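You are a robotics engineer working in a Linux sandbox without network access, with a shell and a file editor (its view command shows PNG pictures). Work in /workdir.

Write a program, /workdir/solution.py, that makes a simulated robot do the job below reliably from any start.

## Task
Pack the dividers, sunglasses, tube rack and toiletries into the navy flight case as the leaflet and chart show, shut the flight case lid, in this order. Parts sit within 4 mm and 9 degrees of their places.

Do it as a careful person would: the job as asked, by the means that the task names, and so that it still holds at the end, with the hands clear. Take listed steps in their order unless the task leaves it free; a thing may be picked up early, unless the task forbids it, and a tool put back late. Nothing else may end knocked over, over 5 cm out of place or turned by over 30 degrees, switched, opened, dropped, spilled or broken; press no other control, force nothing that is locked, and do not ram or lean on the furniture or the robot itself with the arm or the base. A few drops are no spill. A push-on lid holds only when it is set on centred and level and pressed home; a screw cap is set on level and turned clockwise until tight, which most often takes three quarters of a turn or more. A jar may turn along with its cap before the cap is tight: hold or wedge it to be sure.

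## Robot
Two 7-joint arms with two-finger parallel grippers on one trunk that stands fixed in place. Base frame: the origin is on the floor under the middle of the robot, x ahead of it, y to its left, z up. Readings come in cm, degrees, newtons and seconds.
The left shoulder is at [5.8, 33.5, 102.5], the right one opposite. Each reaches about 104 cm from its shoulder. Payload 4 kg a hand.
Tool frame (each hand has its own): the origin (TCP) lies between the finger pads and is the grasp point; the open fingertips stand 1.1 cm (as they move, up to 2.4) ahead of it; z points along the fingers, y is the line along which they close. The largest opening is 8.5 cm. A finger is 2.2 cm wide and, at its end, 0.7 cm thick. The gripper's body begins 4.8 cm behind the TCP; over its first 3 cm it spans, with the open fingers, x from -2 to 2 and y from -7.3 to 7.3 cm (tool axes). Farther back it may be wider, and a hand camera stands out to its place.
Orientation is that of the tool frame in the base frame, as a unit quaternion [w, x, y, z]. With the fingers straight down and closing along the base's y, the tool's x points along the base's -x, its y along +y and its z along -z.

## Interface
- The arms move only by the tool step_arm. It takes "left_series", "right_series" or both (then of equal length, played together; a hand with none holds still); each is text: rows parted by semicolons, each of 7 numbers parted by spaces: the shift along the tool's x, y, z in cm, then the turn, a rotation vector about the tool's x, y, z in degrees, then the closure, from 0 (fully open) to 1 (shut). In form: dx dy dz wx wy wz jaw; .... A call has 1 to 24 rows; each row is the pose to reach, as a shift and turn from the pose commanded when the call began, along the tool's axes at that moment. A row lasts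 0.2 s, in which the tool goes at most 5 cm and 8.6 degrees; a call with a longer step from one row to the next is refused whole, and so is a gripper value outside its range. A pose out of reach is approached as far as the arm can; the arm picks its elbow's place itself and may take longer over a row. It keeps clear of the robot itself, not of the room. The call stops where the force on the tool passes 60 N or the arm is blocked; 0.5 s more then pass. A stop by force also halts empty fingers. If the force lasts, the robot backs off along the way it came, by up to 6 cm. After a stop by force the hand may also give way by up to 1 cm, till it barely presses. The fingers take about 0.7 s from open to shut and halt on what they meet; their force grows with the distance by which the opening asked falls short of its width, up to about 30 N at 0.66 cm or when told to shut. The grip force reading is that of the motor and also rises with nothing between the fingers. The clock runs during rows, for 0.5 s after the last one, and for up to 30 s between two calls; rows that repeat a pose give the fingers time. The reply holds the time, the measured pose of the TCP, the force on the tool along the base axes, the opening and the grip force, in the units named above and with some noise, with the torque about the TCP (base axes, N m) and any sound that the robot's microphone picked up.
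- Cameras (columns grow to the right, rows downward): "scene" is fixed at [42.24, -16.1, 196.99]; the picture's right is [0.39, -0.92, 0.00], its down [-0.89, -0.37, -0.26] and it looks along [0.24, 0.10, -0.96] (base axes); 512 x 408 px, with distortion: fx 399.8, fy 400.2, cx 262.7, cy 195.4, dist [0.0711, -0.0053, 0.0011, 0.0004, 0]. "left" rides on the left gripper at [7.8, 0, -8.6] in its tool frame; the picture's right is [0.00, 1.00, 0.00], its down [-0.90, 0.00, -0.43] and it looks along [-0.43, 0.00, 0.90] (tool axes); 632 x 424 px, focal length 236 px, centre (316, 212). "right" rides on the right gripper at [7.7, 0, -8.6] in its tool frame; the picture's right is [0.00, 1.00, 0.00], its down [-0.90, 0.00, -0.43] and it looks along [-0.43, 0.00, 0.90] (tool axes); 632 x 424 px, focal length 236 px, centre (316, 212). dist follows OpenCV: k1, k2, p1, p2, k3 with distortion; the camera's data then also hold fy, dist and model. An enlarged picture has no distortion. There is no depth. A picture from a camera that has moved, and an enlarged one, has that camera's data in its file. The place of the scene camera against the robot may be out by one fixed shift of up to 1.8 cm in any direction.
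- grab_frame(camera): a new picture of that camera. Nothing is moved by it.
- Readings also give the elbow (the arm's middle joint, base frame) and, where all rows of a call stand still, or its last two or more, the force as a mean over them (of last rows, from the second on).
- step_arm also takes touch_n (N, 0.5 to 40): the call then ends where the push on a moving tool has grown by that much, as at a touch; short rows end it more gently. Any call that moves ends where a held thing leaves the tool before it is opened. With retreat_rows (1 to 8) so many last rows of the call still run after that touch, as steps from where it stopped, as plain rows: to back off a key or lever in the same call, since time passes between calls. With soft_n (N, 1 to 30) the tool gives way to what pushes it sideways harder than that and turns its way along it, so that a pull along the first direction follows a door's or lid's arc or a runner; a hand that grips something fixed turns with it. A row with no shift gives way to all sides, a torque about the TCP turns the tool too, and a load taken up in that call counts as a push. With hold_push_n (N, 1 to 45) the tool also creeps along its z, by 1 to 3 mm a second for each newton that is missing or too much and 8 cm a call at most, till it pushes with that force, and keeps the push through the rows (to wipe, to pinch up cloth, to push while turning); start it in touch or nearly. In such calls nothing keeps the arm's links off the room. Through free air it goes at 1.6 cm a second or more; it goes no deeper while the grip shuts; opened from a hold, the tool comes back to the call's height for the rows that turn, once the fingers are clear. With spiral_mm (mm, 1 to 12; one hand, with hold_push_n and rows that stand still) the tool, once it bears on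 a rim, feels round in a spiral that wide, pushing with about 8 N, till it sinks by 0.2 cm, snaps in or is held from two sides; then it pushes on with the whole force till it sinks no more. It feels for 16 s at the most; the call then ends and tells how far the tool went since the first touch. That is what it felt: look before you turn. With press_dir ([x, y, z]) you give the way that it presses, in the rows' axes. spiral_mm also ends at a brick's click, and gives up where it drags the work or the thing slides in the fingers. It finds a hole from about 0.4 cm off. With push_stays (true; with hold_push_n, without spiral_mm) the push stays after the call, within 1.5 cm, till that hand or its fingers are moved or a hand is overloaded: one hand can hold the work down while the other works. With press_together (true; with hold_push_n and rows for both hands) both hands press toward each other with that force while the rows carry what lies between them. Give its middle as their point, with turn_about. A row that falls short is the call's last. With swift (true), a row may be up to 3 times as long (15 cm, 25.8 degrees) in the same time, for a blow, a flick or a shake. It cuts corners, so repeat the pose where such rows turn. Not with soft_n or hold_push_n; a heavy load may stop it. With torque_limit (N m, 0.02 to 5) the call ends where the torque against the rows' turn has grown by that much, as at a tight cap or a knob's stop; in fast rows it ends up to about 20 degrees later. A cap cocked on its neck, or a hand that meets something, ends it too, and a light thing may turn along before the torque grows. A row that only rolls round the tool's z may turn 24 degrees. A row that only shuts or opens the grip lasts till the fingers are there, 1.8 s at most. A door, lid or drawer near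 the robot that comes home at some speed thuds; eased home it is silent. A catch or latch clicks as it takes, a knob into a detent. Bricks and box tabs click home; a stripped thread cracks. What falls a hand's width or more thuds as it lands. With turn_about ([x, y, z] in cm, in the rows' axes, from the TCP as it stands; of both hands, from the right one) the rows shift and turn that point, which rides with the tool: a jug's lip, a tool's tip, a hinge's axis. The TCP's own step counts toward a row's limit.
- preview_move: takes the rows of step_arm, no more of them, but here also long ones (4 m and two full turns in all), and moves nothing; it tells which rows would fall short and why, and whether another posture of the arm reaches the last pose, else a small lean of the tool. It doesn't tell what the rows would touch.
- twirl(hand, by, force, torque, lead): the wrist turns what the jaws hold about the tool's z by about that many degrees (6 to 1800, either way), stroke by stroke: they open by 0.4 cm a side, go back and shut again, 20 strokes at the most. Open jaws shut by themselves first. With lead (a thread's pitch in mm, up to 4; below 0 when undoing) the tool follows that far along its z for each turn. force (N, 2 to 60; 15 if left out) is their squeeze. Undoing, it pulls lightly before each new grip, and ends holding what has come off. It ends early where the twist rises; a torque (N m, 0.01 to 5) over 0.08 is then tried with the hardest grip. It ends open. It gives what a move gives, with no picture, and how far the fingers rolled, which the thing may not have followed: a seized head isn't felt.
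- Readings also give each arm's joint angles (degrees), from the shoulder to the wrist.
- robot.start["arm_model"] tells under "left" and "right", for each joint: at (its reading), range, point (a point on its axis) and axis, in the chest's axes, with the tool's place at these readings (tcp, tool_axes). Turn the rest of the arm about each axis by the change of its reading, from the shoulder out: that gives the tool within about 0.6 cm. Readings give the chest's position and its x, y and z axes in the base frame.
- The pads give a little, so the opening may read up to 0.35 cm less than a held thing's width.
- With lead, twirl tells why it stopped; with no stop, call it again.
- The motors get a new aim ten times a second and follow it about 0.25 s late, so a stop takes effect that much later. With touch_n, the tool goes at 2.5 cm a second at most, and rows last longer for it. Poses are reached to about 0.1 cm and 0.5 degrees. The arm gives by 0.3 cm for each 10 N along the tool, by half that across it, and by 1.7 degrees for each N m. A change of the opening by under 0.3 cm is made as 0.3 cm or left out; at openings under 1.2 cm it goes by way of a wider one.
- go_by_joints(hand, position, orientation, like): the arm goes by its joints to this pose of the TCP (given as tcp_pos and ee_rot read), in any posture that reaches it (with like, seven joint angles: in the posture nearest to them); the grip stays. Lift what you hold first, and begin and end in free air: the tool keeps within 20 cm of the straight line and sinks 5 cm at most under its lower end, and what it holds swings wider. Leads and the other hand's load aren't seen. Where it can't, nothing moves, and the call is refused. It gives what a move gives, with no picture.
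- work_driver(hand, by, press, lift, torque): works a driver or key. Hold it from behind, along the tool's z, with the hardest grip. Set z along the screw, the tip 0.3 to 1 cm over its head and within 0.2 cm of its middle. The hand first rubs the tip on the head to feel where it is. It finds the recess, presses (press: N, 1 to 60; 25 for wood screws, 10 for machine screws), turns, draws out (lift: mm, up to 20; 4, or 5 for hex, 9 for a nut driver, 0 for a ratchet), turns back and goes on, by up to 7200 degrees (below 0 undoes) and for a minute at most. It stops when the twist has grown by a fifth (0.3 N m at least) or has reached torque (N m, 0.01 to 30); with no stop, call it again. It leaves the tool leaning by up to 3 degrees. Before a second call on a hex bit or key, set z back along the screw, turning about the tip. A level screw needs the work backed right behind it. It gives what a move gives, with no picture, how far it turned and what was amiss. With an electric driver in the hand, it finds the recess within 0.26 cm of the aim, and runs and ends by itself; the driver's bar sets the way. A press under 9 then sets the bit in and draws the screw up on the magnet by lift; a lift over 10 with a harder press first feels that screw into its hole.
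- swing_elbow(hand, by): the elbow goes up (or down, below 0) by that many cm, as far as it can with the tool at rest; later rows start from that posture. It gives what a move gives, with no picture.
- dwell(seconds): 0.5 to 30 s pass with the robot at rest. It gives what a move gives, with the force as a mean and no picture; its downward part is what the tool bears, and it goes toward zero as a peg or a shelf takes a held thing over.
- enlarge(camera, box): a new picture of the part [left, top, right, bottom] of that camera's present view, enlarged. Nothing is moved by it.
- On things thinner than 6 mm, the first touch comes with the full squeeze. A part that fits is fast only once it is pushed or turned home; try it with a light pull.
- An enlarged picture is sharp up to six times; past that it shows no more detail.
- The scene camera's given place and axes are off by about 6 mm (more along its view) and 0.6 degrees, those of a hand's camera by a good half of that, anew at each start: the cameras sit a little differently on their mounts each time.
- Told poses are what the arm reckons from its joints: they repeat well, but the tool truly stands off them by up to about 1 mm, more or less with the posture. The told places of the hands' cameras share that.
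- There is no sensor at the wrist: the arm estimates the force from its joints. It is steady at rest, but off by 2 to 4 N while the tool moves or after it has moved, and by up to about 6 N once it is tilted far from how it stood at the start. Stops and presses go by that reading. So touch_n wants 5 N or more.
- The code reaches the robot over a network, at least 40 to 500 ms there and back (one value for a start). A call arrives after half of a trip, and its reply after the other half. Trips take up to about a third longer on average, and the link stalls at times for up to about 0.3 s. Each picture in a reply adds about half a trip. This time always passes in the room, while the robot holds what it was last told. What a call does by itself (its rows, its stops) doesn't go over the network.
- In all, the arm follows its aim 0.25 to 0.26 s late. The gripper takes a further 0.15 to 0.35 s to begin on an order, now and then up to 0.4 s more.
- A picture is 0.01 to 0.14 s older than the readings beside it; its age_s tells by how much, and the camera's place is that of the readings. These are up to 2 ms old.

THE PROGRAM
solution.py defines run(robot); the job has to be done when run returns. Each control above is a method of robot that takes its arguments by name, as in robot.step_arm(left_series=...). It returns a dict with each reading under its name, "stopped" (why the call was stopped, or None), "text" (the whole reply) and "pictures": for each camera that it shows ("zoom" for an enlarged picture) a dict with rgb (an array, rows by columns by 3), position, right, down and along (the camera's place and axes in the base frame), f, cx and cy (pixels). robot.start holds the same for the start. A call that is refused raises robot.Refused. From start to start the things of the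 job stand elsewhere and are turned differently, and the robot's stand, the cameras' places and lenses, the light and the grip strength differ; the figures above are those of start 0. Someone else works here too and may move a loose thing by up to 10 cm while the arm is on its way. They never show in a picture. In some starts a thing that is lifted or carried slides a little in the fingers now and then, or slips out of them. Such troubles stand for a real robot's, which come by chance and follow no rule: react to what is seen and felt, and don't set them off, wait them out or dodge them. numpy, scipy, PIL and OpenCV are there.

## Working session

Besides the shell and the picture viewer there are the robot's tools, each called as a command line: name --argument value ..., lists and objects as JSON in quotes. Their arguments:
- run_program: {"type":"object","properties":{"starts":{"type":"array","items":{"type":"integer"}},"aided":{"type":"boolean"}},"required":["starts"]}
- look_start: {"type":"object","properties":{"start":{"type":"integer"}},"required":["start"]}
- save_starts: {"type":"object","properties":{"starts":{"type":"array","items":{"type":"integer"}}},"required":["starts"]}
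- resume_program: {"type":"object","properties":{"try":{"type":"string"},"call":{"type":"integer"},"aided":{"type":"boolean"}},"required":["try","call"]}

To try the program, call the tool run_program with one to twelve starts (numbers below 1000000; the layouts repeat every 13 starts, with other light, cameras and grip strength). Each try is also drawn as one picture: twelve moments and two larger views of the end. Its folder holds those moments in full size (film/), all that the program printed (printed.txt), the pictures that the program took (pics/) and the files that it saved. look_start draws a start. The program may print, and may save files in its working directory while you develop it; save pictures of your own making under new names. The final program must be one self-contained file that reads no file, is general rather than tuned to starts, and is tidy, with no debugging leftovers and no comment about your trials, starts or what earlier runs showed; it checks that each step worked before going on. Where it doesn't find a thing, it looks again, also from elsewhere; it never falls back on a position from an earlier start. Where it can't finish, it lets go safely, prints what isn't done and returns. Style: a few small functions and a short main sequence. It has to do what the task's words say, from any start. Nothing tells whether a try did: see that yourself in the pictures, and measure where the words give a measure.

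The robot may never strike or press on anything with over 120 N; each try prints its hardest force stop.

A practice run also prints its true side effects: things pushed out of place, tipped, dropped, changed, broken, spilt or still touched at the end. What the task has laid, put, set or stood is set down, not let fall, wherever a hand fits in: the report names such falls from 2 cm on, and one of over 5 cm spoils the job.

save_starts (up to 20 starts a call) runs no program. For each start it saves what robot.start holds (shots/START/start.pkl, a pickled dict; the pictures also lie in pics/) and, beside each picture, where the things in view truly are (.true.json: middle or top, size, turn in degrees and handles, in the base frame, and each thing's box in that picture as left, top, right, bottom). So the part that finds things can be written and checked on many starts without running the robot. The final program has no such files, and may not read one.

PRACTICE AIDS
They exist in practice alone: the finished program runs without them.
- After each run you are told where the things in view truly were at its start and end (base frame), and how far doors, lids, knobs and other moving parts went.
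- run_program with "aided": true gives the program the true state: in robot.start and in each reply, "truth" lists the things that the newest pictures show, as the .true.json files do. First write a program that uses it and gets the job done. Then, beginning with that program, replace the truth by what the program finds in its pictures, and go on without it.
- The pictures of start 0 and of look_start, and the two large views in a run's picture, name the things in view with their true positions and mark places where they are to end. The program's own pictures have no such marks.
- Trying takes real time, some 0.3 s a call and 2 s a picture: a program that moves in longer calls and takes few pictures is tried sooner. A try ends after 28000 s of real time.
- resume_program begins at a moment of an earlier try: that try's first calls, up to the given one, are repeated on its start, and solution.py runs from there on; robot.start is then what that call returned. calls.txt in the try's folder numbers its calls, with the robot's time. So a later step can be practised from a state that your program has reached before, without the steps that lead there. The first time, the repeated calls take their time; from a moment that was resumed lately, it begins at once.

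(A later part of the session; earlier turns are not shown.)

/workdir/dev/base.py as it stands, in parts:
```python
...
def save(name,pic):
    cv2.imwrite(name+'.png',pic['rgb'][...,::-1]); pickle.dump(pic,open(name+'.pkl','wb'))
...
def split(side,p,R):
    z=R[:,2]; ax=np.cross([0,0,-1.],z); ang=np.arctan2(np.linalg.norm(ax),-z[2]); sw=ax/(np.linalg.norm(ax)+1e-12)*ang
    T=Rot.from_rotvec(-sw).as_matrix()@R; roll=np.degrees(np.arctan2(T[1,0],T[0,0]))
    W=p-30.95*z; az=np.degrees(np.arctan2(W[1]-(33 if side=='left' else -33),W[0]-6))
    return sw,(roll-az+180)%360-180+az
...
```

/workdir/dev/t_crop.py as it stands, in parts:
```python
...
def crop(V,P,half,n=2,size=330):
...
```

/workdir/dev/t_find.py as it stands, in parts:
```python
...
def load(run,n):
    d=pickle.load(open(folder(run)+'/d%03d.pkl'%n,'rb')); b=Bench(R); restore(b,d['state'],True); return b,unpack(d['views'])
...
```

run_program --starts '[174,175,176,177,178,179,180,181,182,183,184,185]'

```text
start 174: the program ran to its end; ended at 1439 s after 795 calls; force stops 0; side effects: none; picture: runs/042_start174/film.png
truly, at the start (base frame, cm): tan divider middle [56.6, 30.6, 76.1], turned -88.0 degrees; tan divider middle [64.2, 29.9, 76.1], turned -90.0 degrees; tan divider middle [49.8, 40.2, 75.5], turned -99.0 degrees; folded white sunglasses middle [77.3, 31.2, 77.1], turned -88.0 degrees; folded green sunglasses middle [70.0, 45.9, 76.5], turned -22.0 degrees; folded yellow sunglasses middle [84.0, 35.3, 77.1], turned 89.0 degrees; cream tube rack middle [73.0, -17.2, 76.0], turned -90.0 degrees; sun cream tube middle [56.2, -14.4, 78.4], turned 12.0 degrees; night cream tube middle [68.5, -39.3, 78.1], turned 100.0 degrees; foot cream tube middle [77.5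, -25.5, 78.4], turned -14.0 degrees; face wash tube middle [63.6, -32.6, 78.1], turned -46.0 degrees; hand gel bottle middle [76.5, -30.8, 77.7], turned -149.0 degrees; perfume roller middle [90.0, -17.2, 77.6], turned -55.0 degrees; lip balm stick middle [76.2, -39.9, 77.2], turned -82.0 degrees; eye drop bottle middle [86.3, -28.9, 77.0], turned 6.0 degrees; mint tin middle [59.8, -25.2, 75.3], turned -179.0 degrees
truly, at the end (base frame, cm): tan divider middle [74.2, 10.2, 76.0], turned -90.0 degrees; tan divider middle [70.5, 10.2, 76.0], turned -90.0 degrees; tan divider middle [67.0, 10.2, 76.0], turned -90.0 degrees; folded white sunglasses middle [76.1, 10.3, 77.0], turned -90.0 degrees; folded green sunglasses middle [72.6, 10.1, 77.0], turned -90.0 degrees; folded yellow sunglasses middle [68.8, 10.2, 77.0], turned -90.0 degrees; cream tube rack middle [68.1, -3.1, 76.5], turned -90.0 degrees; sun cream tube middle [74.7, -0.4, 78.8], turned 90.0 degrees; night cream tube middle [74.8, -6.0, 78.5], turned -90.0 degrees; foot cream tube middle [70.3, -0.4, 78.8], turned 90.0 degrees; face wash tube middle [70.4, -5.9, 78.5], turned -89.0 degrees; hand gel bottle middle [65.9, -0.4, 78.2], turned -171.0 degrees; lip balm stick middle [61.4, -0.3, 77.7], turned -11.0 degrees; eye drop bottle middle [61.5, -5.9, 77.5], turned 5.0 degrees; mint tin middle [61.9, 15.4, 75.8], turned -132.0 degrees; earplug pot middle [61.9, 10.1, 76.0], turned -153.0 degrees
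The case is packed and its lid is shut.

start 175: the program ran to its end; ended at 1377 s after 798 calls; force stops 0; side effects: none; picture: runs/042_start175/film.png
truly, at the start (base frame, cm): tan divider middle [54.5, 11.1, 75.5], turned -85.0 degrees; tan divider middle [53.2, 43.7, 75.5], turned 51.0 degrees; tan divider middle [65.9, 33.2, 76.1], turned -98.0 degrees; folded white sunglasses middle [76.2, 31.8, 77.1], turned -98.0 degrees; folded green sunglasses middle [72.5, 31.8, 77.1], turned -97.0 degrees; folded yellow sunglasses middle [85.4, 36.0, 76.9], turned -59.0 degrees; cream tube rack middle [71.0, -17.7, 76.0], turned -90.0 degrees; sun cream tube middle [61.1, -34.9, 78.4], turned 51.0 degrees; night cream tube middle [52.5, -3.7, 78.1], turned 58.0 degrees; foot cream tube middle [83.7, -18.1, 78.4], turned -77.0 degrees; face wash tube middle [82.4, -38.5, 78.1], turned -58.0 degrees; hand gel bottle middle [69.8, -41.2, 77.7], turned -85.0 degrees; perfume roller middle [70.6, -28.2, 77.6], turned 115.0 degrees; lip balm stick middle [66.5, -34.5, 77.2], turned -36.0 degrees; eye drop bottle middle [90.3, -45.1, 77.0], turned 61.0 degrees; mint tin middle [56.7, -22.5, 75.3], turned -131.0 degrees
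truly, at the end (base frame, cm): tan divider middle [70.6, 10.2, 76.0], turned -90.0 degrees; tan divider middle [74.2, 10.3, 76.0], turned -90.0 degrees; tan divider middle [67.0, 10.2, 76.0], turned -90.0 degrees; folded white sunglasses middle [76.0, 10.3, 77.0], turned -90.0 degrees; folded green sunglasses middle [72.6, 10.2, 77.0], turned -90.0 degrees; folded yellow sunglasses middle [69.1, 10.2, 77.0], turned -88.0 degrees; cream tube rack middle [68.1, -3.0, 76.5], turned -90.0 degrees; sun cream tube middle [74.7, -0.3, 78.8], turned 89.0 degrees; night cream tube middle [74.7, -5.9, 78.5], turned 88.0 degrees; face wash tube middle [70.3, -5.8, 78.5], turned 91.0 degrees; hand gel bottle middle [65.9, -0.2, 78.2], turned 44.0 degrees; perfume roller middle [65.9, -5.7, 78.1], turned 88.0 degrees; lip balm stick middle [61.5, -0.2, 77.7], turned -88.0 degrees; eye drop bottle middle [61.5, -5.7, 77.5], turned 7.0 degrees; mint tin middle [61.9, 15.4, 75.8], turned -33.0 degrees; earplug pot middle [61.9, 10.3, 76.0], turned -1.0 degrees
The case is packed and its lid is shut.

start 176: the program ran to its end; ended at 1613 s after 974 calls; force stops 0; side effects: none; picture: runs/042_start176/film.png
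truly, at the start (base frame, cm): tan divider middle [52.0, 37.7, 76.0], turned 59.0 degrees; tan divider middle [71.3, 23.4, 75.5], turned -180.0 degrees; tan divider middle [65.8, 35.1, 76.1], turned -87.0 degrees; folded white sunglasses middle [76.1, 35.7, 77.1], turned -87.0 degrees; folded green sunglasses middle [70.9, 35.4, 77.1], turned -87.0 degrees; folded yellow sunglasses middle [87.7, 40.7, 75.4], turned 59.0 degrees; cream tube rack middle [71.1, -15.5, 76.0], turned -87.0 degrees; sun cream tube middle [68.4, -46.3, 78.4], turned -135.0 degrees; night cream tube middle [67.7, -27.2, 78.1], turned 162.0 degrees; foot cream tube middle [69.5, -35.1, 78.4], turned 133.0 degrees; face wash tube middle [83.8, -24.8, 78.1], turned 16.0 degrees; hand gel bottle middle [60.6, -26.5, 77.7], turned -23.0 degrees; perfume roller middle [58.6, -33.1, 77.6], turned 83.0 degrees; lip balm stick middle [74.8, -37.2, 77.2], turned 18.0 degrees; eye drop bottle middle [55.1, -25.5, 77.0], turned -110.0 degrees; mint tin middle [55.4, -16.6, 75.3], turned 61.0 degrees
truly, at the end (base frame, cm): tan divider middle [66.9, 10.2, 76.0], turned 90.0 degrees; tan divider middle [74.2, 10.2, 76.0], turned 90.0 degrees; tan divider middle [70.5, 10.2, 76.0], turned -90.0 degrees; folded white sunglasses middle [76.1, 10.2, 77.0], turned -90.0 degrees; folded green sunglasses middle [72.4, 10.2, 77.0], turned -89.0 degrees; folded yellow sunglasses middle [68.7, 10.1, 77.0], turned -90.0 degrees; cream tube rack middle [68.0, -3.1, 76.5], turned -90.0 degrees; sun cream tube middle [74.5, -0.3, 78.8], turned -91.0 degrees; night cream tube middle [74.6, -5.9, 78.5], turned 88.0 degrees; foot cream tube middle [70.2, -0.2, 78.8], turned 91.0 degrees; hand gel bottle middle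 [65.8, -0.3, 78.2], turned -46.0 degrees; perfume roller middle [65.9, -5.8, 78.1], turned -22.0 degrees; lip balm stick middle [61.3, -0.2, 77.7], turned -179.0 degrees; eye drop bottle middle [61.4, -5.9, 77.5], turned 144.0 degrees; mint tin middle [61.9, 15.4, 75.8], turned -69.0 degrees; earplug pot middle [61.8, 10.1, 76.0], turned 90.0 degrees
Looking again: the yellow sunglasses is not where it was.
The case is packed and its lid is shut.

start 177: the program ran to its end; ended at 1267 s after 783 calls; force stops 0; side effects: none; picture: runs/042_start177/film.png
truly, at the start (base frame, cm): tan divider middle [53.9, 28.3, 76.1], turned -91.0 degrees; tan divider middle [59.1, 28.2, 76.1], turned -91.0 degrees; tan divider middle [57.6, 16.9, 75.5], turned 3.0 degrees; folded white sunglasses middle [87.0, 24.6, 76.5], turned -111.0 degrees; folded green sunglasses middle [69.4, 28.0, 77.1], turned -91.0 degrees; folded yellow sunglasses middle [76.4, 33.5, 77.1], turned -92.0 degrees; cream tube rack middle [73.9, -21.4, 76.0], turned -92.0 degrees; sun cream tube middle [61.5, -41.9, 78.4], turned -147.0 degrees; night cream tube middle [70.5, -44.4, 78.1], turned -61.0 degrees; foot cream tube middle [86.7, -30.9, 78.4], turned -78.0 degrees; face wash tube middle [71.7, -52.2, 78.1], turned 85.0 degrees; hand gel bottle middle [52.1, -15.5, 77.7], turned -25.0 degrees; perfume roller middle [85.5, -38.4, 77.6], turned 157.0 degrees; lip balm stick middle [63.9, -48.8, 77.2], turned 114.0 degrees; eye drop bottle middle [53.9, -5.9, 77.0], turned -117.0 degrees; mint tin middle [56.5, -28.1, 75.3], turned -98.0 degrees
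truly, at the end (base frame, cm): tan divider middle [70.6, 5.2, 76.0], turned -90.0 degrees; tan divider middle [66.9, 5.2, 76.0], turned -90.0 degrees; tan divider middle [74.2, 5.2, 76.0], turned -90.0 degrees; folded white sunglasses middle [76.2, 5.2, 77.0], turned -90.0 degrees; folded green sunglasses middle [72.5, 5.2, 77.0], turned -90.0 degrees; folded yellow sunglasses middle [68.8, 5.2, 77.0], turned -91.0 degrees; cream tube rack middle [68.1, -8.1, 76.5], turned -90.0 degrees; sun cream tube middle [74.7, -5.3, 78.8], turned -90.0 degrees; night cream tube middle [74.7, -10.9, 78.5], turned 91.0 degrees; foot cream tube middle [70.3, -5.3, 78.8], turned -90.0 degrees; face wash tube middle [70.3, -10.9, 78.5], turned 90.0 degrees; hand gel bottle middle [65.9, -5.3, 78.2], turned -76.0 degrees; perfume roller middle [65.9, -11.0, 78.1], turned -103.0 degrees; lip balm stick middle [61.4, -5.2, 77.7], turned -83.0 degrees; eye drop bottle middle [61.6, -10.9, 77.5], turned -166.0 degrees; mint tin middle [62.0, 10.4, 75.8], turned 1.0 degrees
The case is packed and its lid is shut.

start 178: the program ran to its end; ended at 1483 s after 805 calls; force stops 0; side effects: none; picture: runs/042_start178/film.png
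truly, at the start (base frame, cm): tan divider middle [55.0, 32.0, 76.1], turned -90.0 degrees; tan divider middle [60.1, 39.6, 76.1], turned 90.0 degrees; tan divider middle [51.1, 28.4, 75.5], turned -93.0 degrees; folded white sunglasses middle [76.2, 27.2, 77.1], turned -83.0 degrees; folded green sunglasses middle [73.1, 41.6, 76.8], turned 133.0 degrees; folded yellow sunglasses middle [88.7, 25.8, 76.5], turned -95.0 degrees; cream tube rack middle [71.5, -18.5, 76.0], turned 99.0 degrees; sun cream tube middle [54.0, -13.7, 78.4], turned 126.0 degrees; night cream tube middle [69.5, -28.6, 78.1], turned 82.0 degrees; foot cream tube middle [68.8, -34.6, 78.4], turned 107.0 degrees; face wash tube middle [73.9, -35.3, 78.1], turned 122.0 degrees; hand gel bottle middle [83.6, -39.2, 77.7], turned -4.0 degrees; perfume roller middle [64.6, -40.7, 77.6], turned -2.0 degrees; lip balm stick middle [90.3, -17.4, 77.2], turned 0.0 degrees; eye drop bottle middle [52.8, -41.6, 77.0], turned -69.0 degrees; mint tin middle [54.5, -24.5, 75.3], turned -105.0 degrees
truly, at the end (base frame, cm): tan divider middle [74.1, 10.2, 76.0], turned 90.0 degrees; tan divider middle [70.5, 10.2, 76.0], turned 90.0 degrees; tan divider middle [67.0, 10.1, 76.0], turned -90.0 degrees; folded white sunglasses middle [76.0, 10.3, 77.0], turned -90.0 degrees; folded green sunglasses middle [72.4, 10.2, 77.0], turned -90.0 degrees; folded yellow sunglasses middle [69.0, 10.2, 77.0], turned -88.0 degrees; cream tube rack middle [68.0, -3.1, 76.5], turned 90.0 degrees; sun cream tube middle [74.7, -0.3, 78.8], turned 90.0 degrees; night cream tube middle [74.7, -5.9, 78.5], turned 86.0 degrees; foot cream tube middle [70.3, -0.4, 78.8], turned 91.0 degrees; face wash tube middle [70.3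, -6.0, 78.5], turned -89.0 degrees; hand gel bottle middle [65.9, -0.4, 78.2], turned -71.0 degrees; perfume roller middle [65.9, -6.0, 78.1], turned 56.0 degrees; lip balm stick middle [61.3, -0.3, 77.7], turned -40.0 degrees; eye drop bottle middle [61.5, -5.9, 77.5], turned -36.0 degrees; mint tin middle [61.8, 15.3, 75.8], turned -1.0 degrees
The case is packed and its lid is shut.

start 179: the program ran to its end; ended at 2441 s after 1429 calls; force stops 0; side effects: none; picture: runs/042_start179/film.png
truly, at the start (base frame, cm): tan divider middle [52.1, 30.5, 76.1], turned 61.0 degrees; tan divider middle [60.2, 27.0, 76.1], turned -90.0 degrees; tan divider middle [54.8, 8.9, 75.5], turned 90.0 degrees; folded white sunglasses middle [71.8, 41.4, 76.5], turned -12.0 degrees; folded green sunglasses middle [70.3, 24.4, 77.1], turned 95.0 degrees; folded yellow sunglasses middle [89.9, 22.1, 76.5], turned 55.0 degrees; cream tube rack middle [73.7, -24.6, 76.0], turned -90.0 degrees; sun cream tube middle [68.5, -42.3, 78.4], turned 26.0 degrees; night cream tube middle [55.9, -32.2, 78.1], turned 52.0 degrees; foot cream tube middle [66.4, -48.8, 78.4], turned -140.0 degrees; face wash tube middle [84.7, -40.0, 78.1], turned -136.0 degrees; hand gel bottle middle [85.5, -47.2, 77.7], turned -166.0 degrees; perfume roller middle [72.3, -50.3, 77.6], turned 46.0 degrees; eye drop bottle middle [58.9, -27.0, 77.0], turned -164.0 degrees; mint tin middle [75.4, -36.7, 75.3], turned -5.0 degrees; earplug pot middle [57.3, -39.0, 75.5], turned 125.0 degrees
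truly, at the end (base frame, cm): tan divider middle [70.9, 5.1, 76.0], turned 89.0 degrees; tan divider middle [74.5, 5.1, 76.0], turned -90.0 degrees; tan divider middle [67.3, 5.2, 76.0], turned 89.0 degrees; folded white sunglasses middle [76.4, 5.1, 77.0], turned -90.0 degrees; folded green sunglasses middle [72.7, 5.1, 77.0], turned -91.0 degrees; folded yellow sunglasses middle [69.2, 5.1, 77.0], turned -91.0 degrees; cream tube rack middle [68.2, -8.2, 76.5], turned -91.0 degrees; sun cream tube middle [74.9, -5.5, 78.8], turned 88.0 degrees; night cream tube middle [74.9, -11.2, 78.5], turned 91.0 degrees; foot cream tube middle [70.6, -5.5, 78.8], turned -91.0 degrees; face wash tube middle [70.5, -11.1, 78.5], turned -89.0 degrees; hand gel bottle middle [66.1, -5.3, 78.2], turned -127.0 degrees; perfume roller middle [66.0, -11.1, 78.1], turned -31.0 degrees; eye drop bottle middle [61.6, -10.9, 77.5], turned 95.0 degrees; mint tin middle [62.2, 10.4, 75.8], turned 148.0 degrees; earplug pot middle [62.2, 5.2, 76.0], turned -94.0 degrees
Looking again: the sun cream slipped in the fingers.
Looking again: the sun cream slipped in the fingers.
Looking again: the foot cream slipped in the fingers.
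Looking again: the earplug pot slipped in the fingers.
Looking again: the earplug pot is not where it was.
The case is packed and its lid is shut.

start 180: the program ran to its end; ended at 1719 s after 978 calls; force stops 0; side effects: none; picture: runs/042_start180/film.png
truly, at the start (base frame, cm): tan divider middle [56.0, 41.0, 76.1], turned -91.0 degrees; tan divider middle [51.0, 41.6, 75.5], turned 96.0 degrees; tan divider middle [66.4, 40.9, 76.1], turned -91.0 degrees; folded white sunglasses middle [76.8, 40.8, 77.1], turned -91.0 degrees; folded green sunglasses middle [72.1, 43.3, 77.1], turned -97.0 degrees; folded yellow sunglasses middle [82.0, 40.7, 77.1], turned -91.0 degrees; cream tube rack middle [82.1, -13.3, 76.0], turned 92.0 degrees; sun cream tube middle [83.9, -25.3, 78.4], turned 52.0 degrees; night cream tube middle [71.1, -34.9, 78.1], turned -83.0 degrees; foot cream tube middle [77.3, -33.8, 78.4], turned -63.0 degrees; face wash tube middle [55.4, -20.3, 78.1], turned -133.0 degrees; hand gel bottle middle [64.4, -12.7, 77.7], turned 171.0 degrees; perfume roller middle [66.3, -22.9, 77.6], turned 28.0 degrees; lip balm stick middle [71.7, -28.9, 77.2], turned 137.0 degrees; eye drop bottle middle [66.0, -28.4, 77.0], turned 104.0 degrees; mint tin middle [52.9, -8.8, 75.3], turned 78.0 degrees
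truly, at the end (base frame, cm): tan divider middle [70.6, 15.1, 76.0], turned -90.0 degrees; tan divider middle [74.2, 15.2, 76.0], turned 90.0 degrees; tan divider middle [66.9, 15.1, 76.0], turned -90.0 degrees; folded white sunglasses middle [76.1, 15.2, 77.0], turned -90.0 degrees; folded green sunglasses middle [72.4, 15.1, 77.0], turned -90.0 degrees; folded yellow sunglasses middle [68.9, 15.2, 77.0], turned -88.0 degrees; cream tube rack middle [68.1, 1.9, 76.5], turned 90.0 degrees; sun cream tube middle [74.8, 4.7, 78.8], turned 90.0 degrees; night cream tube middle [74.8, -0.9, 78.5], turned -91.0 degrees; foot cream tube middle [70.4, 4.6, 78.8], turned 92.0 degrees; face wash tube middle [70.3, -1.0, 78.5], turned -90.0 degrees; hand gel bottle middle [65.9, 4.7, 78.2], turned -57.0 degrees; perfume roller middle [66.0, -0.9, 78.1], turned 157.0 degrees; lip balm stick middle [61.5, 4.7, 77.7], turned -72.0 degrees; eye drop bottle middle [61.5, -1.0, 77.5], turned 38.0 degrees; mint tin middle [61.9, 20.3, 75.8], turned 124.0 degrees
Looking again: the eye drops slipped in the fingers.
The case is packed and its lid is shut.

start 181: the program ran to its end; ended at 2305 s after 1147 calls; force stops 0; side effects: none; picture: runs/042_start181/film.png
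truly, at the start (base frame, cm): tan divider middle [55.3, 20.4, 76.1], turned -79.0 degrees; tan divider middle [60.4, 21.4, 76.1], turned -79.0 degrees; tan divider middle [66.2, 18.7, 76.1], turned 101.0 degrees; folded white sunglasses middle [75.7, 24.4, 77.1], turned -79.0 degrees; folded green sunglasses middle [73.1, 18.9, 77.1], turned -77.0 degrees; folded yellow sunglasses middle [87.6, 27.6, 75.4], turned 61.0 degrees; cream tube rack middle [72.8, -28.6, 76.0], turned -88.0 degrees; sun cream tube middle [63.0, -51.0, 78.4], turned 60.0 degrees; night cream tube middle [53.2, -27.4, 78.1], turned 179.0 degrees; foot cream tube middle [76.8, -52.3, 78.4], turned -153.0 degrees; face wash tube middle [92.2, -18.2, 78.1], turned -57.0 degrees; hand gel bottle middle [50.5, -37.7, 77.7], turned -3.0 degrees; perfume roller middle [58.6, -28.8, 77.6], turned -167.0 degrees; lip balm stick middle [65.0, -38.8, 77.2], turned 40.0 degrees; eye drop bottle middle [63.8, -45.0, 77.0], turned 175.0 degrees; mint tin middle [77.2, -42.4, 75.3], turned -55.0 degrees
truly, at the end (base frame, cm): tan divider middle [74.4, -0.5, 76.0], turned 90.0 degrees; tan divider middle [70.8, -0.5, 76.0], turned 90.0 degrees; tan divider middle [67.2, -0.6, 76.0], turned 91.0 degrees; folded white sunglasses middle [76.2, -0.7, 77.0], turned -90.0 degrees; folded green sunglasses middle [72.8, -0.5, 77.0], turned -89.0 degrees; folded yellow sunglasses middle [69.0, -0.6, 77.0], turned -90.0 degrees; cream tube rack middle [68.4, -13.7, 76.5], turned -90.0 degrees; sun cream tube middle [75.0, -10.9, 78.8], turned -88.0 degrees; night cream tube middle [75.0, -16.5, 78.5], turned 95.0 degrees; foot cream tube middle [70.6, -11.0, 78.8], turned -87.0 degrees; hand gel bottle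 middle [66.2, -11.0, 78.2], turned -29.0 degrees; perfume roller middle [66.2, -16.5, 78.1], turned 86.0 degrees; lip balm stick middle [61.7, -10.9, 77.7], turned 41.0 degrees; eye drop bottle middle [61.8, -16.6, 77.5], turned 94.0 degrees; mint tin middle [62.1, 4.5, 75.8], turned 148.0 degrees; earplug pot middle [62.2, -0.6, 76.0], turned -13.0 degrees
Looking again: the white sunglasses slipped in the fingers.
Looking again: the lip balm slipped in the fingers.
The case is packed and its lid is shut.

start 182: the program ran to its end; ended at 1648 s after 959 calls; force stops 0; side effects: none; picture: runs/042_start182/film.png
truly, at the start (base frame, cm): tan divider middle [56.1, 32.4, 76.1], turned -92.0 degrees; tan divider middle [50.3, 33.3, 75.5], turned 104.0 degrees; tan divider middle [66.5, 32.1, 76.1], turned -92.0 degrees; folded white sunglasses middle [53.3, 14.0, 76.5], turned -99.0 degrees; folded green sunglasses middle [71.6, 31.9, 77.1], turned -92.0 degrees; folded yellow sunglasses middle [83.5, 36.2, 76.9], turned 163.0 degrees; cream tube rack middle [77.6, -18.7, 76.0], turned -95.0 degrees; sun cream tube middle [54.0, -35.3, 78.4], turned 4.0 degrees; night cream tube middle [56.6, -19.8, 78.1], turned 118.0 degrees; foot cream tube middle [93.1, -36.1, 78.4], turned -179.0 degrees; face wash tube middle [89.1, -31.1, 78.1], turned 69.0 degrees; hand gel bottle middle [61.6, -36.4, 77.7], turned 165.0 degrees; perfume roller middle [60.9, -30.3, 77.6], turned 24.0 degrees; lip balm stick middle [65.3, -17.6, 77.2], turned -99.0 degrees; eye drop bottle middle [70.4, -29.2, 77.0], turned -74.0 degrees; mint tin middle [62.7, -45.8, 75.3], turned -16.0 degrees
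truly, at the end (base frame, cm): tan divider middle [70.5, 10.2, 76.0], turned -90.0 degrees; tan divider middle [74.1, 10.1, 76.0], turned 90.0 degrees; tan divider middle [66.9, 10.2, 76.0], turned -90.0 degrees; folded white sunglasses middle [76.0, 10.2, 77.0], turned -90.0 degrees; folded green sunglasses middle [72.4, 10.1, 77.0], turned -90.0 degrees; folded yellow sunglasses middle [68.9, 10.2, 77.0], turned -89.0 degrees; cream tube rack middle [67.9, -3.2, 76.5], turned -89.0 degrees; sun cream tube middle [74.5, -0.3, 78.8], turned 90.0 degrees; night cream tube middle [74.6, -5.8, 78.5], turned 89.0 degrees; face wash tube middle [70.2, -5.9, 78.5], turned 94.0 degrees; hand gel bottle middle [65.8, -0.4, 78.2], turned 79.0 degrees; perfume roller middle [65.8, -6.1, 78.1], turned -76.0 degrees; lip balm stick middle [61.2, -0.4, 77.7], turned 28.0 degrees; eye drop bottle middle [61.3, -6.1, 77.5], turned 54.0 degrees; mint tin middle [61.8, 15.3, 75.8], turned -67.0 degrees; earplug pot middle [61.8, 10.1, 76.0], turned 62.0 degrees
Looking again: the hand gel slipped in the fingers.
The case is packed and its lid is shut.

start 183: the program ran to its end; ended at 1467 s after 937 calls; force stops 0; side effects: none; picture: runs/042_start183/film.png
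truly, at the start (base frame, cm): tan divider middle [56.9, 46.7, 76.1], turned -96.0 degrees; tan divider middle [62.0, 46.1, 76.1], turned -96.0 degrees; tan divider middle [67.2, 45.6, 76.1], turned -96.0 degrees; folded white sunglasses middle [77.2, 35.7, 76.9], turned 16.0 degrees; folded green sunglasses middle [52.2, 25.2, 76.5], turned -63.0 degrees; folded yellow sunglasses middle [88.2, 46.5, 75.0], turned 81.0 degrees; cream tube rack middle [74.7, -7.0, 76.0], turned -92.0 degrees; sun cream tube middle [81.4, -15.9, 78.4], turned 100.0 degrees; night cream tube middle [75.2, -20.4, 78.1], turned -128.0 degrees; foot cream tube middle [87.8, -9.4, 78.4], turned 21.0 degrees; face wash tube middle [65.8, -27.4, 78.1], turned 156.0 degrees; hand gel bottle middle [60.3, -18.2, 77.7], turned 128.0 degrees; perfume roller middle [67.7, -18.1, 77.6], turned -15.0 degrees; lip balm stick middle [80.1, -25.3, 77.2], turned -101.0 degrees; eye drop bottle middle [76.5, -35.8, 77.0], turned -83.0 degrees; mint tin middle [53.5, 7.6, 75.3], turned 1.0 degrees
truly, at the end (base frame, cm): tan divider middle [74.1, 20.1, 76.0], turned -90.0 degrees; tan divider middle [67.0, 20.1, 76.0], turned -90.0 degrees; tan divider middle [70.6, 20.2, 76.0], turned -90.0 degrees; folded white sunglasses middle [75.9, 20.2, 77.0], turned -90.0 degrees; folded green sunglasses middle [72.5, 20.1, 77.0], turned -90.0 degrees; folded yellow sunglasses middle [68.8, 20.1, 77.0], turned -90.0 degrees; cream tube rack middle [68.1, 6.8, 76.5], turned -90.0 degrees; sun cream tube middle [74.8, 9.6, 78.8], turned 88.0 degrees; night cream tube middle [74.8, 4.0, 78.5], turned -90.0 degrees; face wash tube middle [70.4, 4.0, 78.5], turned -89.0 degrees; hand gel bottle middle [66.0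, 9.6, 78.2], turned 153.0 degrees; perfume roller middle [66.0, 4.1, 78.1], turned -14.0 degrees; lip balm stick middle [61.5, 9.7, 77.7], turned -179.0 degrees; eye drop bottle middle [61.6, 4.0, 77.5], turned -43.0 degrees; mint tin middle [61.9, 25.3, 75.8], turned 130.0 degrees; earplug pot middle [62.0, 20.2, 76.0], turned -88.0 degrees
Looking again: the foot cream slipped in the fingers.
The case is packed and its lid is shut.

start 184: the program ran to its end; ended at 1607 s after 881 calls; force stops 0; side effects: none; picture: runs/042_start184/film.png
truly, at the start (base frame, cm): tan divider middle [60.5, 41.4, 76.1], turned -90.0 degrees; tan divider middle [65.7, 41.4, 76.1], turned -90.0 degrees; tan divider middle [55.8, 44.1, 75.5], turned -94.0 degrees; folded white sunglasses middle [71.6, 45.4, 77.1], turned -95.0 degrees; folded green sunglasses middle [76.1, 41.4, 77.1], turned -90.0 degrees; folded yellow sunglasses middle [90.1, 38.9, 76.9], turned 132.0 degrees; cream tube rack middle [78.0, -7.2, 76.0], turned -90.0 degrees; sun cream tube middle [74.6, -25.3, 78.4], turned -78.0 degrees; night cream tube middle [71.3, -35.6, 78.1], turned 1.0 degrees; foot cream tube middle [91.3, -10.3, 78.4], turned 43.0 degrees; face wash tube middle [66.1, -20.1, 78.1], turned 16.0 degrees; hand gel bottle middle [85.3, -25.0, 77.7], turned 52.0 degrees; perfume roller middle [64.6, -4.4, 77.6], turned -162.0 degrees; lip balm stick middle [58.2, -3.0, 77.2], turned -30.0 degrees; eye drop bottle middle [59.0, 20.6, 77.0], turned 159.0 degrees; mint tin middle [58.7, -9.6, 75.3], turned -33.0 degrees
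truly, at the end (base frame, cm): tan divider middle [79.2, 20.3, 76.0], turned -90.0 degrees; tan divider middle [72.0, 20.2, 76.0], turned -90.0 degrees; tan divider middle [75.6, 20.3, 76.0], turned -90.0 degrees; folded white sunglasses middle [81.1, 20.3, 77.0], turned -89.0 degrees; folded green sunglasses middle [77.6, 20.2, 77.0], turned -89.0 degrees; folded yellow sunglasses middle [74.0, 20.1, 77.0], turned -90.0 degrees; cream tube rack middle [73.1, 6.9, 76.5], turned -90.0 degrees; sun cream tube middle [79.8, 9.7, 78.8], turned -93.0 degrees; night cream tube middle [79.8, 4.2, 78.5], turned 91.0 degrees; face wash tube middle [75.4, 4.1, 78.5], turned 90.0 degrees; hand gel bottle middle [70.9, 9.8, 78.2], turned 144.0 degrees; perfume roller middle [71.0, 4.1, 78.1], turned -53.0 degrees; lip balm stick middle [66.4, 9.7, 77.7], turned 4.0 degrees; eye drop bottle middle [66.5, 4.1, 77.5], turned 40.0 degrees; mint tin middle [66.9, 25.4, 75.8], turned 99.0 degrees; earplug pot middle [66.9, 20.3, 76.0], turned -3.0 degrees
The case is packed and its lid is shut.

start 185: the program ran to its end; ended at 1602 s after 956 calls; force stops 0; side effects: none; picture: runs/042_start185/film.png
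truly, at the start (base frame, cm): tan divider middle [49.1, 22.8, 75.5], turned -90.0 degrees; tan divider middle [59.8, 29.7, 76.1], turned -92.0 degrees; tan divider middle [65.0, 29.5, 76.1], turned -92.0 degrees; folded white sunglasses middle [75.4, 29.1, 77.1], turned -92.0 degrees; folded green sunglasses middle [70.2, 29.3, 77.1], turned -92.0 degrees; folded yellow sunglasses middle [85.2, 26.5, 75.7], turned -86.0 degrees; cream tube rack middle [94.6, -3.1, 76.0], turned 51.0 degrees; sun cream tube middle [59.6, -30.0, 78.4], turned 112.0 degrees; night cream tube middle [58.4, -38.8, 78.1], turned 80.0 degrees; foot cream tube middle [78.7, -36.8, 78.4], turned -23.0 degrees; face wash tube middle [52.2, -35.2, 78.1], turned -19.0 degrees; hand gel bottle middle [63.1, -35.8, 77.7], turned -175.0 degrees; perfume roller middle [65.7, -29.7, 77.6], turned 74.0 degrees; lip balm stick middle [78.6, -28.9, 77.2], turned -60.0 degrees; eye drop bottle middle [53.9, -26.2, 77.0], turned 72.0 degrees; mint tin middle [75.3, -17.8, 75.3], turned -32.0 degrees
truly, at the end (base frame, cm): tan divider middle [74.2, 5.2, 76.0], turned -89.0 degrees; tan divider middle [70.5, 5.1, 76.0], turned -89.0 degrees; tan divider middle [67.0, 5.1, 76.0], turned -89.0 degrees; folded white sunglasses middle [76.2, 5.3, 77.0], turned -89.0 degrees; folded green sunglasses middle [72.4, 5.2, 77.0], turned -89.0 degrees; folded yellow sunglasses middle [68.9, 5.1, 77.0], turned -89.0 degrees; sun cream tube middle [74.9, -5.3, 78.8], turned -89.0 degrees; night cream tube middle [75.0, -10.9, 78.5], turned 92.0 degrees; foot cream tube middle [70.5, -5.4, 78.8], turned 91.0 degrees; face wash tube middle [70.6, -10.9, 78.5], turned -89.0 degrees; hand gel bottle middle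 [66.0, -5.4, 78.2], turned 140.0 degrees; perfume roller middle [66.1, -10.9, 78.1], turned -154.0 degrees; lip balm stick middle [61.6, -5.4, 77.7], turned 65.0 degrees; eye drop bottle middle [61.7, -11.0, 77.5], turned -45.0 degrees; earplug pot middle [62.0, 5.0, 76.0], turned 20.0 degrees; travel adapter middle [62.0, -0.1, 76.3], turned -89.0 degrees
Looking again: the lip balm slipped in the fingers.
The case is packed and its lid is shut.
```

```bash
cd /workdir; python - <<'E'
from PIL import Image
im=Image.open('runs/042_start174/film.png'); print(im.size)
import os
print(sorted(os.listdir('runs/042_start174/film'))[:20])
E
ls dev | head -80 | tr '\n' ' '
```

```text
(1280, 1000)
['00_0s.png', '01_39s.png', '02_90s.png', '03_134s.png', '04_221s.png', '05_355s.png', '06_496s.png', '07_755s.png', '08_884s.png', '09_1034s.png', '10_1285s.png', '11_1439s.png']
__pycache__ after.txt ba.py base.py before.txt build.py cache cal.pkl case_fit.pkl case_fit2.pkl cases.pkl colours.pkl colours_old.pkl crop.py data.py drv_case.py drv_drop.py drv_full.py drv_pack.py drv_push.py drv_resume.py drv_six.py e1.py ed.py f_case.py f_case2.py f_parts.py f_parts2.py found0.pkl found1.pkl found10.pkl found11.pkl found12.pkl found2.pkl found3.pkl found4.pkl found5.pkl found6.pkl found7.pkl found8.pkl found9.pkl gt.pkl gt_old.pkl k2.py kin.py lay.py m_case.py m_parts.py meas.py o1 o1.txt o2 o_sun.py off.py ortho.py parts_fit.pkl parts_fit2.pkl r1.txt routes0.pkl routes1.pkl routes10.pkl routes2.pkl routes3.pkl routes4.pkl routes5.pkl routes6.pkl routes8.pkl rt.py samples.pkl samples2.pkl show.py showc.py sun_new.log sun_old.log surveys.py sv.py t_bd.py t_case0.py t_cls.py t_col.py 
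```

View /workdir/runs/042_start179/film.png

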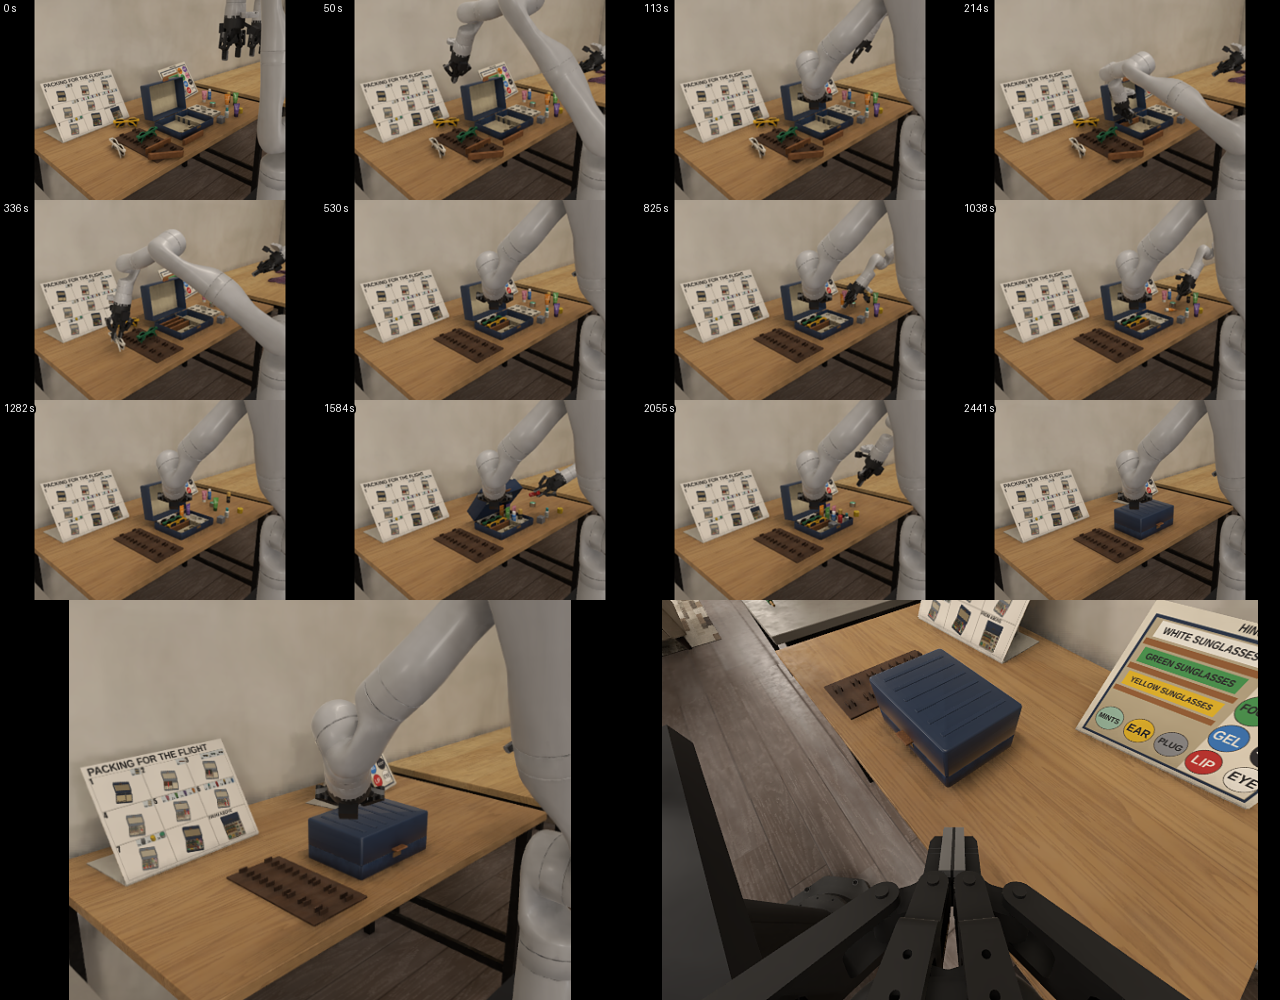

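```bash
cd /workdir; python - <<'E'
from PIL import Image, ImageDraw
W,H=560,190
out=Image.new('RGB',(W*3,H*4))
for i,s in enumerate(range(174,186)):
    im=Image.open(f'runs/042_start{s}/film.png').crop((60,600,1260,1000)).resize((W,H),Image.LANCZOS)
    ImageDraw.Draw(im).text((4,4),str(s),fill=(255,0,0))
    out.paste(im,((i%3)*W,(i//3)*H))
out.save('/tmp/ends042.png')
E
python - <<'E'
import os
print([f for f in os.listdir('/workdir/runs/042_start174')][:12])
E
```

```text
['film', 'calls.txt', 'solution.py', 'printed.txt', 'pics', 'film.png']
```

View /tmp/ends042.png

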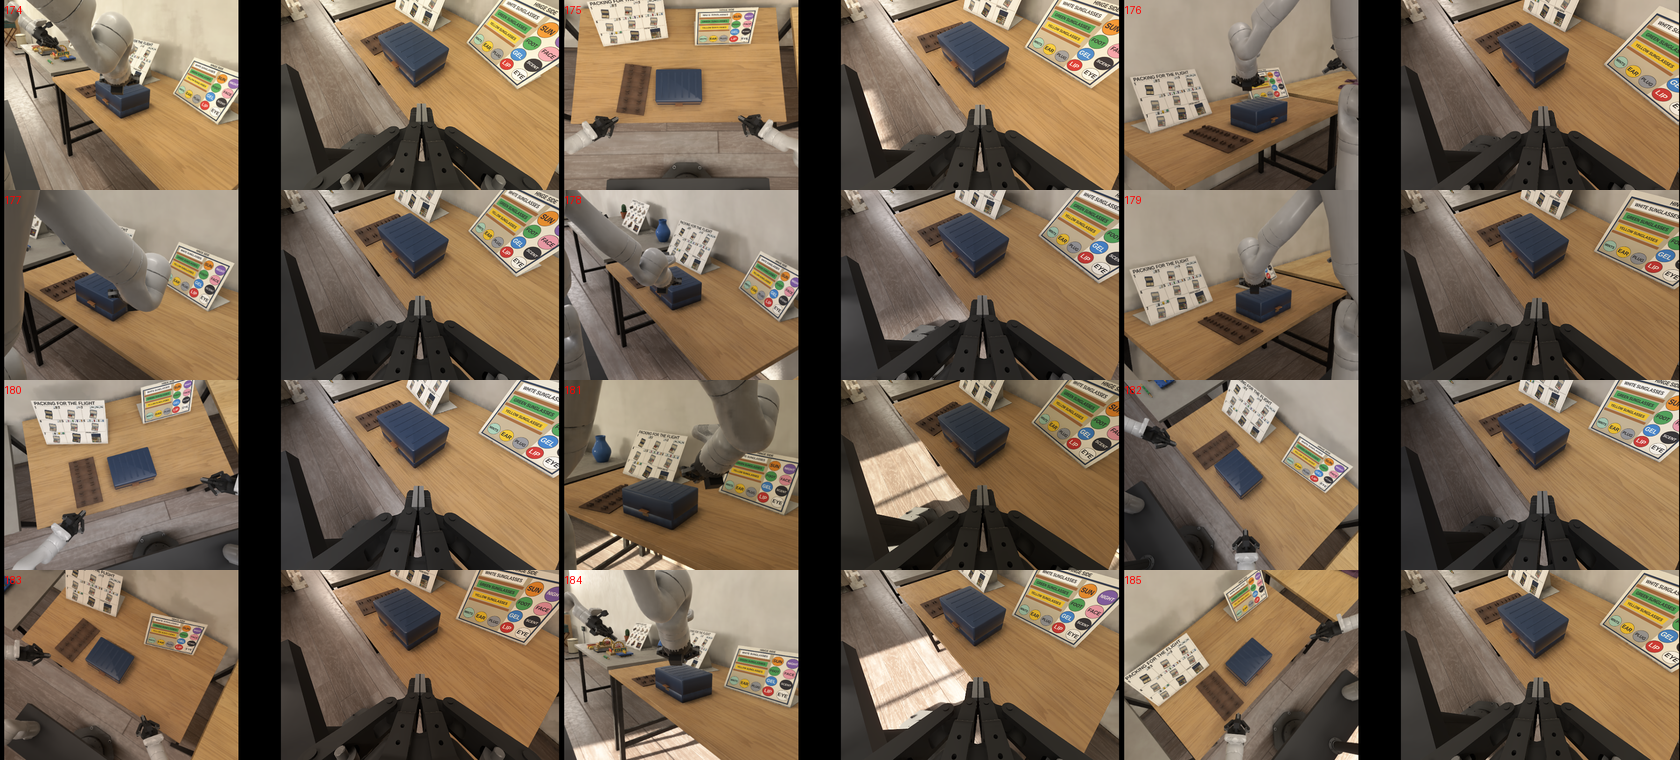

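```bash
cd /workdir; grep -n "PARTS\b\|KIT\b\|place" solution.py | sed -n 1,30p; sed -n 1,5p runs/042_start174/calls.txt | cut -c1-200; tail -32 runs/042_start174/calls.txt | cut -c1-110; python - <<'E'
import os
p=sorted(os.listdir('/workdir/runs/042_start174/pics'));print(len(p),p[-14:])
E
```

```text
33:def pose(place=(0, 0, 0), axes=np.eye(3)):
35:    T[:3, :3], T[:3, 3] = axes, place
663:def springs(placed, leeway, frame=None):
665:    frame = placed.pose if frame is None else frame
667:    lever[:3, 3:] = np.radians(cross(np.eye(3), frame[:3, 3] - placed.pose[:3, 3])).T
669:    return {placed: scaled.T @ scaled}
677:    slots = {placed: np.arange(6 * k, 6 * k + 6) for k, placed in enumerate(free)}
678:    before = {placed: placed.pose for placed in free}
693:            for placed, sign, frame in ((thing, 1, np.eye(4)), (view.stand, -1, np.eye(4)), (view.mount, -1, view.stand.pose)):
694:                if placed in slots:
695:                    n, arm = normals @ frame[:3, :3], apply(inv(frame), points) - placed.pose[:3, 3]
696:                    columns.append(slots[placed])
699:        home, step = np.concatenate([offset(placed.pose, before[placed]) for placed in free]), np.zeros(len(stiffness))
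707:        for placed, slot in slots.items():
708:            placed.pose = nudged(placed.pose, step[slot])
735:    def places(self, cells):
793:        right, left = votes.places(cells)
806:    (x, y), sides, yaw = cv2.minAreaRect(np.float32(votes.places(max(patches, key=cv2.contourArea)[..., ::-1])))
821:    """A thing to pack. Its place is given in its holder, the case or the rack; turns about its z by twin look alike.
824:    Its failures are the places of the TCP where setting it down did not work; its misses, in its own frame, where taking it did not.
828:    def __init__(self, name, kind, shape, place, yaw=0.0, twin=360):
831:        self.place = pose(place, turn("z", yaw))
864:    """The parts in the leaflet's order, with their places as the chart shows them."""
906:        thing, before = Placed(T, shape), [placed.pose for placed in also]
908:        for placed, where in zip(also, before):
909:            placed.pose = where
1157:    """(cost, pose against its place) in which a part may be let go: it may lean or be turned a little, or be just short."""
1207:    A place is "here", "goal" or the number of a stage: an upright pose on the bare table, to take the part afresh.
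1215:        self.places, self.stages = {"here": part.pose, "goal": goal, **dict(enumerate(stages))}, len(stages)
1219:        """Costs and tool poses for some grips on the part at a place: a row for each way in which it may be there."""
1 3.3 s go_by_joints
2 6.4 s go_by_joints
3 8.2 s dwell
4 10.0 s step_arm
5 12.6 s go_by_joints
764 1359.4 s enlarge
765 1359.9 s enlarge
766 1360.3 s enlarge
767 1363.7 s go_by_joints
768 1366.7 s go_by_joints
769 1369.8 s go_by_joints
770 1371.6 s dwell
771 1371.9 s enlarge
772 1372.3 s enlarge
773 1372.8 s enlarge
774 1380.9 s go_by_joints
775 1384.7 s go_by_joints
776 1388.5 s go_by_joints
777 1390.3 s dwell
778 1392.1 s step_arm
779 1393.1 s step_arm
780 1397.5 s step_arm
781 1399.4 s step_arm
782 1405.0 s step_arm
783 1409.4 s step_arm
784 1412.0 s step_arm
785 1414.0 s step_arm
786 1416.2 s step_arm
787 1420.0 s go_by_joints
788 1423.5 s go_by_joints
789 1427.2 s go_by_joints
790 1430.8 s go_by_joints
791 1434.4 s go_by_joints
792 1436.2 s dwell
793 1437.8 s step_arm
794 1438.1 s enlarge
795 1438.5 s enlarge
626 ['824_zoom.json', '824_zoom.png', '825_zoom.json', '825_zoom.png', '830_zoom.json', '830_zoom.png', '831_zoom.json', '831_zoom.png', '832_zoom.json', '832_zoom.png', '854_zoom.json', '854_zoom.png', '855_zoom.json', '855_zoom.png']
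```

```bash
cd /workdir; sed -n 862,885p solution.py; python - <<'E'
import os, json, numpy as np
from PIL import Image, ImageDraw
W,H=420,300
out=Image.new('RGB',(W*4,H*3))
for i,s in enumerate(range(174,186)):
    d=f'runs/042_start{s}/pics/'
    p=sorted([f for f in os.listdir(d) if f.endswith('.png')],key=lambda f:int(f.split('_')[0]))
    # the last pictures before the lid was shut: skip the final group
    nums=[int(f.split('_')[0]) for f in p]
    k=len(p)-1
    while nums[k]-nums[k-1]<10: k-=1
    cands=p[max(0,k-14):k]
    best=None
    for f in cands:
        j=json.load(open(d+f.replace('.png','.json')))
        a=j.get('along') or j.get('looks_along') or j
        sc=-a[2]
        if best is None or sc>best[0]: best=(sc,f)
    im=Image.open(d+best[1]).convert('RGB'); im.thumbnail((W,H))
    ImageDraw.Draw(im).text((4,4),f'{s} {best[1]}',fill=(255,0,0))
    out.paste(im,((i%4)*W,(i//4)*H))
out.save('/tmp/open042.png')
E
```

```text
def packing_list():
    """The parts in the leaflet's order, with their places as the chart shows them."""
    divider = divider_shape()
    parts = [Part("divider", "divider", divider, (x, 5.2, FLOOR), -90, 180) for x in SLOTS]
    parts += [Part(f"{colour} sunglasses", "sunglasses", sunglasses_shape(colour, roundness), (x, 5.2, FLOOR), -90)
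              for colour, roundness, x in (("white", 0.8, 7.95), ("green", 0.98, 4.35), ("yellow", 0.665, 0.75))]
    parts.append(Part("tube rack", "rack", rack_shape(), RACK_PLACE, 0, 180))
    tubes = {"sun cream": ("orange", "white", 8.7), "night cream": ("purple", "plum", 8.1),
             "foot cream": ("leaf", "moss", 8.7), "face wash": ("pink", "white", 8.1)}
    bottles = {"hand gel": ("blue", "white", 2.14, 5.8, 0.9, 7.4), "perfume": ("black", "gold", 1.61, 4.5, 1.2, 7.2),
               "lip balm": ("red", "red", 1.44, 3.5, 1.2, 6.4), "eye drops": ("white", "teal", 1.5, 4.12, 0.78, 6.0)}
    parts += [Part(name, "tube", tube_shape(*look), (*hole, 0), 90, 180) for (name, look), hole in zip(tubes.items(), HOLES)]
    parts += [Part(name, "bottle", bottle_shape(*look), (*hole, 0), 0, 0) for (name, look), hole in zip(bottles.items(), HOLES[4:])]
    return parts + [Part("plug", "plug", plug_shape(), (-6.1, 0, FLOOR)),
                    Part("earplug pot", "pot", pot_shape("yellow", "yellow", "yellow", 1.6, 3.0), (-6.1, 5.2, FLOOR), 0, 0),
                    Part("mint tin", "pot", pot_shape("steel", "mint", "grey", 2.0, 2.6), (-6.1, 10.4, FLOOR), 0, 0)]


def bodies(things):
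    return np.concatenate([NOTHING] + [thing.body for thing in things if thing.pose is not None])


def stood(T, shape, level):
```

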